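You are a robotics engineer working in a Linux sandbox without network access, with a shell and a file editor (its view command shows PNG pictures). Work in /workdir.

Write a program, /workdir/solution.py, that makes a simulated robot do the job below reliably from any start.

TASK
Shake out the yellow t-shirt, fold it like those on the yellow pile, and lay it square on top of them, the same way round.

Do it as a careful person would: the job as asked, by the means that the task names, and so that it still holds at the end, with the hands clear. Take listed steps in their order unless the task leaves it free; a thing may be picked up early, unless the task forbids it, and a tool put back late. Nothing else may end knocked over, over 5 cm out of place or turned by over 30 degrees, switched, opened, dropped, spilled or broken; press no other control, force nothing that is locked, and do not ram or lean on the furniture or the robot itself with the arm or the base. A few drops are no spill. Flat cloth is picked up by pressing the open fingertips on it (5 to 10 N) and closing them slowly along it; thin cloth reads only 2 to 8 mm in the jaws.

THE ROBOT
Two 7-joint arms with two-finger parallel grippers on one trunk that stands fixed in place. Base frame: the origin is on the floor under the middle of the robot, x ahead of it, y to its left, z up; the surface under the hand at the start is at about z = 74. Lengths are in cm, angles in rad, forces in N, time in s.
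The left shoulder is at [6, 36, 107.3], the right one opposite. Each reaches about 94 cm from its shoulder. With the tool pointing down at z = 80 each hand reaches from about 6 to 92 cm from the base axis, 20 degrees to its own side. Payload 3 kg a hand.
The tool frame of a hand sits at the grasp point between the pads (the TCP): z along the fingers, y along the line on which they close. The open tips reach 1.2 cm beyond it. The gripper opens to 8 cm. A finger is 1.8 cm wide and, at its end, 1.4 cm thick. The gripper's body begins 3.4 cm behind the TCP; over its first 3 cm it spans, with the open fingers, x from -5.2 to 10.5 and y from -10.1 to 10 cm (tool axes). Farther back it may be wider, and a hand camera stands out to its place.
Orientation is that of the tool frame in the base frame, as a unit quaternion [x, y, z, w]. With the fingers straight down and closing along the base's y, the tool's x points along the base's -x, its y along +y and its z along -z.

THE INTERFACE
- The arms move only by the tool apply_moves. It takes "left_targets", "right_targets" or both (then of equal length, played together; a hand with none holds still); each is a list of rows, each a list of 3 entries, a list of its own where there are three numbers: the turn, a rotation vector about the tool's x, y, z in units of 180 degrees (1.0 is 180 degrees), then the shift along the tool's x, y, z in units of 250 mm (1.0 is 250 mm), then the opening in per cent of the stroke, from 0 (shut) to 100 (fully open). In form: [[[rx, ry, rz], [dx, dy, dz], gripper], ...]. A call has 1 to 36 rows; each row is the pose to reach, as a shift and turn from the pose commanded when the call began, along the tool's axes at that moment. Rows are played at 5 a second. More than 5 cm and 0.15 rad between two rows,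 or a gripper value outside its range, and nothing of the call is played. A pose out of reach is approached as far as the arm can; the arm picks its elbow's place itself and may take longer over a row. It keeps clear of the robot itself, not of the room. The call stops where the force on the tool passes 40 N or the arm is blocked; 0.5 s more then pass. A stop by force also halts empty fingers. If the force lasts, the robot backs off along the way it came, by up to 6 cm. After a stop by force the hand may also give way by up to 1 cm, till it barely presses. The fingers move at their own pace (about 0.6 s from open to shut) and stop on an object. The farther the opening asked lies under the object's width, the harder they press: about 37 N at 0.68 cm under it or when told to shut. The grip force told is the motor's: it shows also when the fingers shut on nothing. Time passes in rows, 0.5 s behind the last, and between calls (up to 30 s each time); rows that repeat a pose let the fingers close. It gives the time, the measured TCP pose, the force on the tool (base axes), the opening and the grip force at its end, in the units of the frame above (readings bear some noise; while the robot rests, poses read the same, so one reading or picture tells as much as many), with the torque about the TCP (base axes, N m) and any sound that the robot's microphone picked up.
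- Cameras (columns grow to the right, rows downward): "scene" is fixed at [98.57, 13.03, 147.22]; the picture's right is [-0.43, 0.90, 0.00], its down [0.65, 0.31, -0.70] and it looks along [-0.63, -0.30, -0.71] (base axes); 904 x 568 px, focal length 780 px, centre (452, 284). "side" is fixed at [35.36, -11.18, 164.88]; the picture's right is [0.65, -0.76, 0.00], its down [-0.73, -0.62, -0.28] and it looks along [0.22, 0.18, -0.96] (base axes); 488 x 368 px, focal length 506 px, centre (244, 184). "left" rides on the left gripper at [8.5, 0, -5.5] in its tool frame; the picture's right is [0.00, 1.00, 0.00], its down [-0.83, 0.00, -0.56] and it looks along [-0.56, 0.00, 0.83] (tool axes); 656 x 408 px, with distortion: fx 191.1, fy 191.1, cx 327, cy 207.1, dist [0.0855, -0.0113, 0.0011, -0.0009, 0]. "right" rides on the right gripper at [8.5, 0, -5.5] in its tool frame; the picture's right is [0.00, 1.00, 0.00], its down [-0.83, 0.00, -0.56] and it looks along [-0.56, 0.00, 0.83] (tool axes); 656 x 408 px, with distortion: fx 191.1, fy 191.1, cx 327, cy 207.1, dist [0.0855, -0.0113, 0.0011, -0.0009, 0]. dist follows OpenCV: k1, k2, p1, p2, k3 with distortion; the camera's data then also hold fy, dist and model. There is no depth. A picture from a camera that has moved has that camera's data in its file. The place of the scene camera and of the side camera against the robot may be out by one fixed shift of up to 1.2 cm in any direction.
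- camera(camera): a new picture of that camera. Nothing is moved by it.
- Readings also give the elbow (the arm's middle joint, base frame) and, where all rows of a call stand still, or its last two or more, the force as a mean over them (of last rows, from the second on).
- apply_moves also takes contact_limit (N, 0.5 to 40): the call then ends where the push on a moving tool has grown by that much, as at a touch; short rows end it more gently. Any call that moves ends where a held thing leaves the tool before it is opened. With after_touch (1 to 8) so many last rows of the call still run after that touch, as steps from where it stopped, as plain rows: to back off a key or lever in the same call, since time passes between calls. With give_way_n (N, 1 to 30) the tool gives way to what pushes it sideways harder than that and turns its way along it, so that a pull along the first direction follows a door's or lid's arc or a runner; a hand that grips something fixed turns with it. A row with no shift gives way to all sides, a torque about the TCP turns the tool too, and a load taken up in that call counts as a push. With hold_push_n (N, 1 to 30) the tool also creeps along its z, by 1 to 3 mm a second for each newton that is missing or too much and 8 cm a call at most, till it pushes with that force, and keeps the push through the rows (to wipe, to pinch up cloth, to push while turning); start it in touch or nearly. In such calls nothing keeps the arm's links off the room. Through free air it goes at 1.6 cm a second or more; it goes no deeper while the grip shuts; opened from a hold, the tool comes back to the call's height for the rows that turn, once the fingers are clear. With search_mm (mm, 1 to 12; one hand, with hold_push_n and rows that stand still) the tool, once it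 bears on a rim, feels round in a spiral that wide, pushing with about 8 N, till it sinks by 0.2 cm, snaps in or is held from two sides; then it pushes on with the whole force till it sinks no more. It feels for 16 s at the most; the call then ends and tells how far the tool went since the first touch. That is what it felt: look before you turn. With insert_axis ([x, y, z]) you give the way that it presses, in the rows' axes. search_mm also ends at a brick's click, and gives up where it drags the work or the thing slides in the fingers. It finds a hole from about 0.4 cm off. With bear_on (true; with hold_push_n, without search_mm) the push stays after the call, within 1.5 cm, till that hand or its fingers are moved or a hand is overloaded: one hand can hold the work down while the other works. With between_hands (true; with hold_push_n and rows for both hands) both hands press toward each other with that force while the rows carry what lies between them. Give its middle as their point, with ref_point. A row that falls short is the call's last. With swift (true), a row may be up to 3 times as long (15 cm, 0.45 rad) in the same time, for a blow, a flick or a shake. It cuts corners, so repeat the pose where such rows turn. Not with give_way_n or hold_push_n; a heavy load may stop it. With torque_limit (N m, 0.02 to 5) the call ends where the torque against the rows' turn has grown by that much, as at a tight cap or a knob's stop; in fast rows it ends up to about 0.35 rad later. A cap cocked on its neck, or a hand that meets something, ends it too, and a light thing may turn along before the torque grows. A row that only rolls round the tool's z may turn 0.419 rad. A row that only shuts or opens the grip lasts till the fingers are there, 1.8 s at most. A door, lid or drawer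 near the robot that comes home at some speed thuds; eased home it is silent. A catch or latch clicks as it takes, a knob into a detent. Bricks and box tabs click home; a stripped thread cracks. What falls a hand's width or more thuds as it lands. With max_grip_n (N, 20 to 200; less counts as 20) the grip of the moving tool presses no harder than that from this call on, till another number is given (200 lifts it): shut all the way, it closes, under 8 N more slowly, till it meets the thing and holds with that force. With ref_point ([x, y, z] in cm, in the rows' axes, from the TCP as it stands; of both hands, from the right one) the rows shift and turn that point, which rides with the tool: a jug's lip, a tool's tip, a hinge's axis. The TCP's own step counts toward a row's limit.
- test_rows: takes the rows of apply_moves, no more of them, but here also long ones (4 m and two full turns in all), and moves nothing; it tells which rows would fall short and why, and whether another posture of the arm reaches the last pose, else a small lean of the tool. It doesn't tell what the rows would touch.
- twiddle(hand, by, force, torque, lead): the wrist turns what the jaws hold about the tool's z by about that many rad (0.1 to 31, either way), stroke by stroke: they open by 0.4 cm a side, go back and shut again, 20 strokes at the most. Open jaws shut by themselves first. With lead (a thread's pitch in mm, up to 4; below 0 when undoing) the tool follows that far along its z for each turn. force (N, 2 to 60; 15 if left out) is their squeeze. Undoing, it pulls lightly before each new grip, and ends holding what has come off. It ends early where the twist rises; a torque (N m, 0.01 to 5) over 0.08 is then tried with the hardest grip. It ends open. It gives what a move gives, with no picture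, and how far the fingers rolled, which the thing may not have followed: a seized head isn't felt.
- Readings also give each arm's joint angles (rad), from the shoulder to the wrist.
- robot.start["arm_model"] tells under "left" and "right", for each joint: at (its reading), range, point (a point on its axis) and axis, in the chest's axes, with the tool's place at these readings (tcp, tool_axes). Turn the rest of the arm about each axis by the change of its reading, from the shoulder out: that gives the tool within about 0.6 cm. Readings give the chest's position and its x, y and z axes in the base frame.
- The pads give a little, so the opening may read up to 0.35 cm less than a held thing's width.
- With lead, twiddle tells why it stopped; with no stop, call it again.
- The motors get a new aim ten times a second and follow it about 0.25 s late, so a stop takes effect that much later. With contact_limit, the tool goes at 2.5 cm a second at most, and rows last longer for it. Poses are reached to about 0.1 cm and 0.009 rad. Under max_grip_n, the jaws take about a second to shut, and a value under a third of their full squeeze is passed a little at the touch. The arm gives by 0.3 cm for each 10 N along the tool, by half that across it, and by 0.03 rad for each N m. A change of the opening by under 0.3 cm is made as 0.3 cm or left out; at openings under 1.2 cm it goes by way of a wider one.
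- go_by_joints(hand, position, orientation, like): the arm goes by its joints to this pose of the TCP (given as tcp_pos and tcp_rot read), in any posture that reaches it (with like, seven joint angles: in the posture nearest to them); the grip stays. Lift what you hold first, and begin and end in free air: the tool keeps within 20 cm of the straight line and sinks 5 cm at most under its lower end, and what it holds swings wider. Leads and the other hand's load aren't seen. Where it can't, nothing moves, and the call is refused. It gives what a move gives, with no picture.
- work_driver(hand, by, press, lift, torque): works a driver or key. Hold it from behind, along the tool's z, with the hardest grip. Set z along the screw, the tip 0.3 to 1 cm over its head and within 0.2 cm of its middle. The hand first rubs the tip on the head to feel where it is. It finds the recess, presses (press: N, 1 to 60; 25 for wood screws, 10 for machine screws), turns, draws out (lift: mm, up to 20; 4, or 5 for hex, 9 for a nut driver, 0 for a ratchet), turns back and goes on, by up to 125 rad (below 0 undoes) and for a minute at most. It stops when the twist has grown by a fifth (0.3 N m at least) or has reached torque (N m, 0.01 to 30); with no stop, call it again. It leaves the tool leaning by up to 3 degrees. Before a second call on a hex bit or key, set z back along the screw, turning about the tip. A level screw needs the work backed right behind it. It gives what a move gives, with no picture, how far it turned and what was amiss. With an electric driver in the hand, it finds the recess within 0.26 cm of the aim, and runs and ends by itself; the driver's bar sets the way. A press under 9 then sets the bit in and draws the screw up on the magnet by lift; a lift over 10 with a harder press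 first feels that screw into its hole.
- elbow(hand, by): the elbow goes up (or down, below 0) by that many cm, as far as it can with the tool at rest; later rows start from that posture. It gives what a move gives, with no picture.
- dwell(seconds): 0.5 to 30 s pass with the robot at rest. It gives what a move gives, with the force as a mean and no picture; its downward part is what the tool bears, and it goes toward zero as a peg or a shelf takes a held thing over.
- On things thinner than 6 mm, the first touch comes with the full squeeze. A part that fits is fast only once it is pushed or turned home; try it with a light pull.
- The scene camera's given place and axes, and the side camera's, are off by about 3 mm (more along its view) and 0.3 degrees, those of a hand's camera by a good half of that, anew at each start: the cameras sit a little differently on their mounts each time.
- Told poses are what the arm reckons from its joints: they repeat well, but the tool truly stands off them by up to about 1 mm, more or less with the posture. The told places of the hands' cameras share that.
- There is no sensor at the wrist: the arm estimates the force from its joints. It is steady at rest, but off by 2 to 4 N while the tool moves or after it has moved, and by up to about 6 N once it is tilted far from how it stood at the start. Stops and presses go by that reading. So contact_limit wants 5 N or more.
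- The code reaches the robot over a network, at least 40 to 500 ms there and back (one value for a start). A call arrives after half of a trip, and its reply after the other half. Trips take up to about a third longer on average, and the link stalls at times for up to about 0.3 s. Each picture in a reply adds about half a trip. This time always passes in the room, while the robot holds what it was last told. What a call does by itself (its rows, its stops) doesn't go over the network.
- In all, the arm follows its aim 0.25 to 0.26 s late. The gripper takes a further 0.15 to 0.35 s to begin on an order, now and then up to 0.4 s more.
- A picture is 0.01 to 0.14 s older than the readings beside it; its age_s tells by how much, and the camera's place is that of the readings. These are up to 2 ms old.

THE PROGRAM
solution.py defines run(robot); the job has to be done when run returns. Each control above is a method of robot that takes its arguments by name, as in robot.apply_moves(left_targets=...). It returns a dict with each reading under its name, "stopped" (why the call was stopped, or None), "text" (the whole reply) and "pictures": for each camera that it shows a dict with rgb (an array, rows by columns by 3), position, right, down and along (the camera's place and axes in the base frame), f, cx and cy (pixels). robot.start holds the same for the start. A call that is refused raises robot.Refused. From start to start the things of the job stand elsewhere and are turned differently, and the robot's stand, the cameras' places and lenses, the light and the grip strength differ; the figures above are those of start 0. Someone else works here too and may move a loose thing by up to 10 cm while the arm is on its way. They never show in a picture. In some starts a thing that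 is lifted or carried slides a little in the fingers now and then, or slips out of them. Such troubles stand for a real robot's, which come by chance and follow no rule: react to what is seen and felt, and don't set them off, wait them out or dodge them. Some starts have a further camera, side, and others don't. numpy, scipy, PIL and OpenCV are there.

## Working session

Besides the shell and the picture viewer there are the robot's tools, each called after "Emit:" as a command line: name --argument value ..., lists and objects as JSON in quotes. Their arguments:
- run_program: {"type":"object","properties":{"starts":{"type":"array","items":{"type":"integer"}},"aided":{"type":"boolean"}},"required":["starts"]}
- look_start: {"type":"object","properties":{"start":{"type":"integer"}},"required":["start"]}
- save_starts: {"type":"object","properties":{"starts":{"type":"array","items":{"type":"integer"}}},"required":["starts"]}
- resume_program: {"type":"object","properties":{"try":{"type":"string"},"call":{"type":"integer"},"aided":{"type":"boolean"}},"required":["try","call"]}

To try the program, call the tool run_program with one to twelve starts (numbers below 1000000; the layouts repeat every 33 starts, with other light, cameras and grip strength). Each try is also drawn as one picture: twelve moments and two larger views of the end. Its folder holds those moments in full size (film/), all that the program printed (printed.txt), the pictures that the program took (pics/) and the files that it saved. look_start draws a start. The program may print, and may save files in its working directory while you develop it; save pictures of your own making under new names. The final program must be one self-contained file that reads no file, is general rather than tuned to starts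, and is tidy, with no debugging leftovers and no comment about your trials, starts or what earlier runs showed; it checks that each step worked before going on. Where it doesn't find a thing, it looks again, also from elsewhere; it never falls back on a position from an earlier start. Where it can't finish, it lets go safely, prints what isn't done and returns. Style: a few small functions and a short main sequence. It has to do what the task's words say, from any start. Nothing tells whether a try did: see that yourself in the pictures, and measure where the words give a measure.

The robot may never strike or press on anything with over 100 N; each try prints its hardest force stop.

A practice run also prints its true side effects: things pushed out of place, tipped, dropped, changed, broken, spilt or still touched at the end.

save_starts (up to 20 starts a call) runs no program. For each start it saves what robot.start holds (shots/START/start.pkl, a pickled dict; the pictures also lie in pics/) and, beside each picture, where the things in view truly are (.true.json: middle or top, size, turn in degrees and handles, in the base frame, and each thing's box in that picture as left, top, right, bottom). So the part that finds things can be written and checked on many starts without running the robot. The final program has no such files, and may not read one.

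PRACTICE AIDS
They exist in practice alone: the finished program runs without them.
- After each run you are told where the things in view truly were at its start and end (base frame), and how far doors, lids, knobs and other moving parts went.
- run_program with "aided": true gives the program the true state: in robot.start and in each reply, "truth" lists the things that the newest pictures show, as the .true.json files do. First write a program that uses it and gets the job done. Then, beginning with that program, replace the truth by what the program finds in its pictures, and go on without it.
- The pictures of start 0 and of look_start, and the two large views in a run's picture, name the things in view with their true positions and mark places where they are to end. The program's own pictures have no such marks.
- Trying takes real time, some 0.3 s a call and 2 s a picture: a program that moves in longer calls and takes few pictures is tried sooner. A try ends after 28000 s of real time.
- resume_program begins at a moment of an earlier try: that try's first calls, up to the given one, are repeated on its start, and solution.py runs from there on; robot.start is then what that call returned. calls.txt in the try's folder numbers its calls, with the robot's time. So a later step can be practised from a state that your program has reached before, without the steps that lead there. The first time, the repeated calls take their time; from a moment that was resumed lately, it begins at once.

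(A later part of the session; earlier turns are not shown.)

Emit:
run_program --starts '[0,3,4,7,10,12,15,17,19,24,25,29]' --aided true

```text
start 0: the program ran to its end; ended at 274 s after 116 calls; force stops 0; side effects: none; picture: runs/025_start0/film.png
truly, at the start (base frame, cm): yellow t-shirt middle [57.6, 2.6, 77.0], its own corners (two of the hem, then the upper outer ends) [[50.0, 5.3, 74.2], [56.3, -0.1, 74.5], [55.8, -5.8, 74.1], [52.8, 11.9, 74.1]], the middle of its top edge [67.3, -0.6, 74.9], 18% lying open; folded yellow t-shirt middle [56.0, -43.3, 77.1], turned -89.0 degrees; folded yellow t-shirt middle [56.8, -42.8, 75.0], turned -91.0 degrees; eaves frame middle [63.0, 54.0, 74.5], turned -90.0 degrees; potted nerve plant middle [39.0, 46.5, 77.3], turned -90.0 degrees; glasshouse roof middle [49.0, 54.0, 77.3], turned -90.0 degrees
truly, at the end (base frame, cm): yellow t-shirt middle [53.9, -42.2, 79.3], its own corners (two of the hem, then the upper outer ends) [[65.2, -37.2, 79.0], [64.7, -50.4, 78.8], [60.1, -41.0, 78.8], [59.0, -45.5, 79.4]], the middle of its top edge [66.4, -40.3, 78.3], 29% lying open; folded yellow t-shirt middle [54.9, -42.1, 77.1], turned -91.0 degrees; folded yellow t-shirt middle [55.9, -42.3, 75.0], turned -92.0 degrees; potted nerve plant middle [39.0, 46.5, 77.3], turned -90.0 degrees; potted moss middle [39.0, 54.0, 76.5], turned -90.0 degrees; glasshouse roof middle [49.0, 54.0, 77.3], turned -90.0 degrees; eaves frame middle [63.0, 54.0, 74.5], turned -90.0 degrees
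Clearing up is not finished: the pile would not slide.

start 3: the program ran to its end; ended at 413 s after 182 calls; force stops 1, the hardest at 40 N; side effects: none; picture: runs/025_start3/film.png
truly, at the start (base frame, cm): yellow t-shirt middle [66.5, -9.5, 77.0], its own corners (two of the hem, then the upper outer ends) [[59.3, -6.0, 74.2], [64.9, -12.1, 74.5], [63.7, -17.6, 74.1], [62.8, 0.3, 74.1]], the middle of its top edge [75.8, -13.8, 74.9], 18% lying open; potted nerve plant middle [44.0, 41.5, 77.3], turned -90.0 degrees; folded yellow t-shirt middle [61.0, -48.3, 77.1], turned -89.0 degrees; folded yellow t-shirt middle [61.9, -47.8, 75.0], turned -91.0 degrees; glasshouse roof middle [54.0, 49.0, 77.3], turned -90.0 degrees; potted moss middle [44.0, 49.0, 76.5], turned -90.0 degrees; eaves frame middle [68.0, 49.0, 74.5], turned -90.0 degrees
truly, at the end (base frame, cm): yellow t-shirt middle [42.5, 6.4, 74.2], its own corners (two of the hem, then the upper outer ends) [[58.4, -1.6, 74.7], [37.4, -19.3, 68.6], [58.4, -5.2, 74.4], [40.0, 31.3, 74.1]], the middle of its top edge [50.0, 21.6, 74.2], 48% lying open; folded yellow t-shirt middle [60.6, -47.7, 77.1], turned -89.0 degrees; folded yellow t-shirt middle [61.8, -47.6, 75.0], turned -89.0 degrees; potted nerve plant middle [44.0, 41.5, 77.3], turned -90.0 degrees; potted moss middle [44.0, 49.0, 76.5], turned -90.0 degrees; glasshouse roof middle [54.0, 49.0, 77.3], turned -90.0 degrees
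The shirt is not folded and stacked: the left hand fell short.

start 4: the program ran to its end; ended at 352 s after 146 calls; force stops 0; side effects: none; picture: runs/025_start4/film.png
truly, at the start (base frame, cm): yellow t-shirt middle [59.9, 27.8, 77.0], its own corners (two of the hem, then the upper outer ends) [[51.9, 28.8, 74.2], [59.1, 24.8, 74.5], [59.8, 19.1, 74.1], [53.2, 35.9, 74.1]], the middle of its top edge [70.0, 26.7, 74.9], 17% lying open; potted nerve plant middle [34.0, 71.5, 77.3], turned -90.0 degrees; glasshouse roof middle [44.0, 79.0, 77.3], turned -90.0 degrees; potted moss middle [34.0, 79.0, 76.5], turned -90.0 degrees; folded yellow t-shirt middle [51.0, -18.3, 77.1], turned -89.0 degrees; eaves frame middle [58.0, 79.0, 74.5], turned -90.0 degrees; folded yellow t-shirt middle [51.8, -17.8, 75.0], turned -91.0 degrees
truly, at the end (base frame, cm): yellow t-shirt middle [50.8, -19.0, 79.2], its own corners (two of the hem, then the upper outer ends) [[60.8, -12.9, 79.3], [61.6, -30.6, 76.1], [56.7, -20.0, 78.8], [57.8, -19.3, 79.9]], the middle of its top edge [62.3, -20.2, 78.9], 30% lying open; folded yellow t-shirt middle [50.6, -18.3, 77.1], turned -89.0 degrees; folded yellow t-shirt middle [51.5, -17.8, 75.0], turned -91.0 degrees; potted nerve plant middle [34.0, 71.5, 77.3], turned -90.0 degrees; glasshouse roof middle [44.0, 79.0, 77.3], turned -90.0 degrees; potted moss middle [34.0, 79.0, 76.5], turned -90.0 degrees; eaves frame middle [58.0, 79.0, 74.5], turned -90.0 degrees
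The shirt is not folded and stacked: the shirt does not lie square on the pile.

start 7: the program ran to its end; ended at 463 s after 183 calls; force stops 4, the hardest at 40 N; side effects: none; picture: runs/025_start7/film.png
truly, at the start (base frame, cm): yellow t-shirt middle [47.3, 28.9, 77.0], its own corners (two of the hem, then the upper outer ends) [[39.2, 29.3, 74.2], [46.8, 25.9, 74.5], [47.9, 20.3, 74.1], [39.9, 36.4, 74.1]], the middle of its top edge [57.4, 28.7, 74.9], 18% lying open; folded yellow t-shirt middle [46.0, -13.3, 77.1], turned -89.0 degrees; folded yellow t-shirt middle [46.8, -12.8, 75.0], turned -91.0 degrees
truly, at the end (base frame, cm): yellow t-shirt middle [46.0, -13.6, 78.7], its own corners (two of the hem, then the upper outer ends) [[54.4, 1.6, 74.2], [57.9, -23.5, 74.5], [55.6, -21.0, 78.8], [54.5, -10.8, 78.9]], the middle of its top edge [57.0, -13.5, 78.7], 33% lying open; folded yellow t-shirt middle [46.0, -13.3, 77.1], turned -89.0 degrees; folded yellow t-shirt middle [46.8, -12.8, 75.0], turned -91.0 degrees; potted nerve plant middle [29.0, 76.5, 77.3], turned -90.0 degrees; glasshouse roof middle [39.0, 84.0, 77.3], turned -90.0 degrees; potted moss middle [29.0, 84.0, 76.5], turned -90.0 degrees; eaves frame middle [53.0, 84.0, 74.5], turned -90.0 degrees
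The shirt is not folded and stacked: the shirt does not lie square on the pile.

start 10: the program ran to its end; ended at 403 s after 169 calls; force stops 1, the hardest at 40 N; side effects: none; picture: runs/025_start10/film.png
truly, at the start (base frame, cm): yellow t-shirt middle [53.3, -5.0, 77.0], its own corners (two of the hem, then the upper outer ends) [[46.1, -1.4, 74.2], [51.7, -7.6, 74.5], [50.5, -13.1, 74.1], [49.7, 4.9, 74.1]], the middle of its top edge [62.5, -9.4, 74.9], 18% lying open; folded yellow t-shirt middle [46.0, -43.3, 77.1], turned -89.0 degrees; folded yellow t-shirt middle [46.8, -42.8, 75.0], turned -91.0 degrees
truly, at the end (base frame, cm): yellow t-shirt middle [45.2, -44.0, 79.5], its own corners (two of the hem, then the upper outer ends) [[56.4, -39.8, 79.2], [56.9, -50.5, 79.1], [50.7, -45.3, 78.7], [50.9, -45.7, 80.9]], the middle of its top edge [57.2, -43.2, 78.4], 28% lying open; folded yellow t-shirt middle [46.0, -43.3, 77.1], turned -89.0 degrees; folded yellow t-shirt middle [46.8, -42.8, 75.0], turned -91.0 degrees; glasshouse roof middle [39.0, 54.0, 77.3], turned -90.0 degrees; potted nerve plant middle [29.0, 46.5, 77.3], turned -90.0 degrees; potted moss middle [29.0, 54.0, 76.5], turned -90.0 degrees; eaves frame middle [53.0, 54.0, 74.5], turned -90.0 degrees

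start 12: the program ran to its end; ended at 529 s after 195 calls; force stops 1, the hardest at 40 N; side effects: none; picture: runs/025_start12/film.png
truly, at the start (base frame, cm): yellow t-shirt middle [58.0, 14.1, 77.0], its own corners (two of the hem, then the upper outer ends) [[50.0, 13.5, 74.2], [57.8, 11.0, 74.5], [59.5, 5.6, 74.1], [49.9, 20.8, 74.1]], the middle of its top edge [68.1, 14.9, 74.9], 18% lying open; folded yellow t-shirt middle [51.0, -28.3, 77.1], turned -89.0 degrees; folded yellow t-shirt middle [51.8, -27.8, 75.0], turned -91.0 degrees; potted nerve plant middle [34.0, 61.5, 77.3], turned -90.0 degrees
truly, at the end (base frame, cm): yellow t-shirt middle [45.5, 13.3, 74.9], its own corners (two of the hem, then the upper outer ends) [[38.6, 17.3, 74.1], [37.4, 38.8, 75.1], [47.5, 6.5, 74.6], [69.9, 2.7, 74.8]], the middle of its top edge [43.1, -5.3, 74.2], 50% lying open; folded yellow t-shirt middle [51.0, -28.3, 77.1], turned -89.0 degrees; folded yellow t-shirt middle [51.8, -27.8, 75.0], turned -91.0 degrees; potted nerve plant middle [34.0, 61.5, 77.3], turned -90.0 degrees; glasshouse roof middle [44.0, 69.0, 77.3], turned -90.0 degrees; potted moss middle [34.0, 69.0, 76.5], turned -90.0 degrees; eaves frame middle [58.0, 69.0, 74.5], turned -90.0 degrees
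The shirt is not folded and stacked: the shirt does not lie open.

start 15: the program ran to its end; ended at 219 s after 106 calls; force stops 0; side effects: none; picture: runs/025_start15/film.png
truly, at the start (base frame, cm): yellow t-shirt middle [61.6, 8.9, 77.0], its own corners (two of the hem, then the upper outer ends) [[53.9, 11.3, 74.2], [60.4, 6.1, 74.5], [60.1, 0.4, 74.1], [56.4, 18.0, 74.1]], the middle of its top edge [71.4, 6.1, 74.9], 18% lying open; potted nerve plant middle [44.0, 51.5, 77.3], turned -90.0 degrees; glasshouse roof middle [54.0, 59.0, 77.3], turned -90.0 degrees; eaves frame middle [68.0, 59.0, 74.5], turned -90.0 degrees; folded yellow t-shirt middle [61.0, -38.3, 77.1], turned -89.0 degrees; potted moss middle [44.0, 59.0, 76.5], turned -90.0 degrees; folded yellow t-shirt middle [61.8, -37.8, 75.0], turned -91.0 degrees
truly, at the end (base frame, cm): yellow t-shirt middle [57.8, -37.6, 79.4], its own corners (two of the hem, then the upper outer ends) [[69.5, -34.5, 78.8], [69.1, -47.7, 79.3], [60.2, -38.6, 79.4], [61.9, -40.0, 80.8]], the middle of its top edge [69.7, -37.7, 78.3], 29% lying open; folded yellow t-shirt middle [59.3, -37.4, 77.1], turned -92.0 degrees; potted nerve plant middle [44.0, 51.5, 77.3], turned -90.0 degrees; folded yellow t-shirt middle [60.3, -38.0, 75.0], turned -93.0 degrees; potted moss middle [44.0, 59.0, 76.5], turned -90.0 degrees; glasshouse roof middle [54.0, 59.0, 77.3], turned -90.0 degrees

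start 17: the program ran to its end; ended at 474 s after 183 calls; force stops 0; side effects: none; picture: runs/025_start17/film.png
truly, at the start (base frame, cm): yellow t-shirt middle [74.4, 12.7, 77.0], its own corners (two of the hem, then the upper outer ends) [[68.1, 17.8, 74.2], [72.2, 10.6, 74.5], [69.8, 5.4, 74.1], [72.9, 23.1, 74.1]], the middle of its top edge [82.4, 6.5, 74.9], 18% lying open; potted nerve plant middle [59.0, 56.5, 77.3], turned -90.0 degrees; potted moss middle [59.0, 64.0, 76.5], turned -90.0 degrees; folded yellow t-shirt middle [76.0, -33.3, 77.1], turned -89.0 degrees; folded yellow t-shirt middle [76.8, -32.8, 75.0], turned -91.0 degrees; glasshouse roof middle [69.0, 64.0, 77.3], turned -90.0 degrees
truly, at the end (base frame, cm): yellow t-shirt middle [70.8, 29.3, 77.7], its own corners (two of the hem, then the upper outer ends) [[73.2, 30.9, 74.2], [66.7, 30.2, 76.2], [68.7, 28.1, 74.1], [75.0, 29.8, 74.1]], the middle of its top edge [78.0, 29.4, 74.2], 17% lying open; folded yellow t-shirt middle [77.5, -32.9, 77.1], turned -88.0 degrees; folded yellow t-shirt middle [78.7, -32.9, 75.0], turned -87.0 degrees; potted nerve plant middle [59.0, 56.5, 77.3], turned -90.0 degrees; potted moss middle [59.0, 64.0, 76.5], turned -90.0 degrees
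The shirt is not folded and stacked: the shirt is not in view.

start 19: the program ran to its end; ended at 444 s after 178 calls; force stops 2, the hardest at 40 N; side effects: none; picture: runs/025_start19/film.png
truly, at the start (base frame, cm): yellow t-shirt middle [56.0, -7.3, 77.0], its own corners (two of the hem, then the upper outer ends) [[48.0, -6.4, 74.2], [55.2, -10.3, 74.5], [56.0, -16.0, 74.1], [49.2, 0.7, 74.1]], the middle of its top edge [66.1, -8.4, 74.9], 18% lying open; folded yellow t-shirt middle [51.0, -48.3, 77.1], turned -89.0 degrees; folded yellow t-shirt middle [51.8, -47.8, 75.0], turned -91.0 degrees; eaves frame middle [58.0, 49.0, 74.5], turned -90.0 degrees; glasshouse roof middle [44.0, 49.0, 77.3], turned -90.0 degrees
truly, at the end (base frame, cm): yellow t-shirt middle [50.3, -46.4, 79.2], its own corners (two of the hem, then the upper outer ends) [[59.4, -35.9, 78.5], [62.6, -51.4, 79.4], [58.0, -51.4, 79.5], [56.4, -48.9, 79.3]], the middle of its top edge [61.3, -41.7, 78.4], 30% lying open; folded yellow t-shirt middle [51.2, -46.2, 77.1], turned -80.0 degrees; folded yellow t-shirt middle [52.4, -45.6, 75.0], turned -82.0 degrees; glasshouse roof middle [44.0, 49.0, 77.3], turned -90.0 degrees; potted nerve plant middle [34.0, 41.5, 77.3], turned -90.0 degrees; potted moss middle [34.0, 49.0, 76.5], turned -90.0 degrees; eaves frame middle [58.0, 49.0, 74.5], turned -90.0 degrees
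The shirt is not folded and stacked: the shirt does not lie square on the pile.
Clearing up is not finished: the pile would not slide.

start 24: the program ran to its end; ended at 555 s after 232 calls; force stops 0; side effects: none; picture: runs/025_start24/film.png
truly, at the start (base frame, cm): yellow t-shirt middle [64.1, 21.4, 77.0], its own corners (two of the hem, then the upper outer ends) [[56.1, 20.5, 74.2], [64.1, 18.4, 74.5], [66.1, 13.0, 74.1], [55.7, 27.7, 74.1]], the middle of its top edge [74.2, 22.7, 74.9], 18% lying open; folded yellow t-shirt middle [61.0, -23.3, 77.1], turned -89.0 degrees; folded yellow t-shirt middle [61.8, -22.8, 75.0], turned -91.0 degrees; potted nerve plant middle [44.0, 66.5, 77.3], turned -90.0 degrees
truly, at the end (base frame, cm): yellow t-shirt middle [59.6, -23.2, 79.2], its own corners (two of the hem, then the upper outer ends) [[70.3, -16.1, 79.1], [70.4, -32.3, 79.4], [66.8, -23.7, 78.7], [64.7, -26.3, 79.1]], the middle of its top edge [71.9, -22.2, 78.4], 30% lying open; folded yellow t-shirt middle [60.5, -23.2, 77.1], turned -89.0 degrees; folded yellow t-shirt middle [61.4, -22.7, 75.0], turned -91.0 degrees; potted nerve plant middle [44.0, 66.5, 77.3], turned -90.0 degrees; potted moss middle [44.0, 74.0, 76.5], turned -90.0 degrees; glasshouse roof middle [54.0, 74.0, 77.3], turned -90.0 degrees

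start 25: the program ran to its end; ended at 408 s after 226 calls; force stops 0; side effects: none; picture: runs/025_start25/film.png
truly, at the start (base frame, cm): yellow t-shirt middle [66.0, -2.9, 77.0], its own corners (two of the hem, then the upper outer ends) [[58.6, 0.0, 74.2], [64.6, -5.6, 74.5], [63.8, -11.3, 74.1], [61.6, 6.6, 74.1]], the middle of its top edge [75.5, -6.6, 74.9], 18% lying open; potted nerve plant middle [49.0, 46.5, 77.3], turned -90.0 degrees; folded yellow t-shirt middle [66.0, -43.3, 77.1], turned -89.0 degrees; glasshouse roof middle [59.0, 54.0, 77.3], turned -90.0 degrees; potted moss middle [49.0, 54.0, 76.5], turned -90.0 degrees; folded yellow t-shirt middle [66.8, -42.8, 75.0], turned -91.0 degrees
truly, at the end (base frame, cm): yellow t-shirt middle [60.0, -31.4, 77.2], its own corners (two of the hem, then the upper outer ends) [[67.1, -19.2, 74.3], [59.7, -21.8, 74.2], [63.2, -29.5, 75.9], [53.1, -35.4, 77.5]], the middle of its top edge [58.8, -34.9, 74.3], 16% lying open; folded yellow t-shirt middle [69.8, -41.8, 77.1], turned -63.0 degrees; folded yellow t-shirt middle [70.2, -40.7, 75.0], turned -67.0 degrees; potted nerve plant middle [49.0, 46.5, 77.3], turned -90.0 degrees; potted moss middle [49.0, 54.0, 76.5], turned -90.0 degrees; glasshouse roof middle [59.0, 54.0, 77.3], turned -90.0 degrees
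The shirt is not folded and stacked: the pile would not slide.
Clearing up is not finished: the pile would not slide.

start 29: the program ran to its end; ended at 447 s after 172 calls; force stops 1, the hardest at 40 N; side effects: none; picture: runs/025_start29/film.png
truly, at the start (base frame, cm): yellow t-shirt middle [63.4, -0.9, 77.0], its own corners (two of the hem, then the upper outer ends) [[55.4, 0.1, 74.2], [62.6, -3.9, 74.5], [63.3, -9.5, 74.1], [56.7, 7.2, 74.1]], the middle of its top edge [73.5, -2.1, 74.9], 17% lying open; folded yellow t-shirt middle [56.0, -38.3, 77.1], turned -89.0 degrees; folded yellow t-shirt middle [56.8, -37.8, 75.0], turned -91.0 degrees; potted nerve plant middle [39.0, 51.5, 77.3], turned -90.0 degrees; glasshouse roof middle [49.0, 59.0, 77.3], turned -90.0 degrees; potted moss middle [39.0, 59.0, 76.5], turned -90.0 degrees; eaves frame middle [63.0, 59.0, 74.5], turned -90.0 degrees
truly, at the end (base frame, cm): yellow t-shirt middle [55.2, -38.5, 79.4], its own corners (two of the hem, then the upper outer ends) [[67.0, -32.4, 78.1], [64.6, -49.2, 78.1], [61.5, -41.9, 79.7], [60.3, -38.9, 79.6]], the middle of its top edge [67.2, -36.3, 78.3], 30% lying open; folded yellow t-shirt middle [55.5, -38.2, 77.1], turned -88.0 degrees; potted nerve plant middle [39.0, 51.5, 77.3], turned -90.0 degrees; folded yellow t-shirt middle [56.4, -37.8, 75.0], turned -91.0 degrees; potted moss middle [39.0, 59.0, 76.5], turned -90.0 degrees; glasshouse roof middle [49.0, 59.0, 77.3], turned -90.0 degrees; eaves frame middle [63.0, 59.0, 74.5], turned -90.0 degrees
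The shirt is not folded and stacked: the shirt does not lie square on the pile.
```

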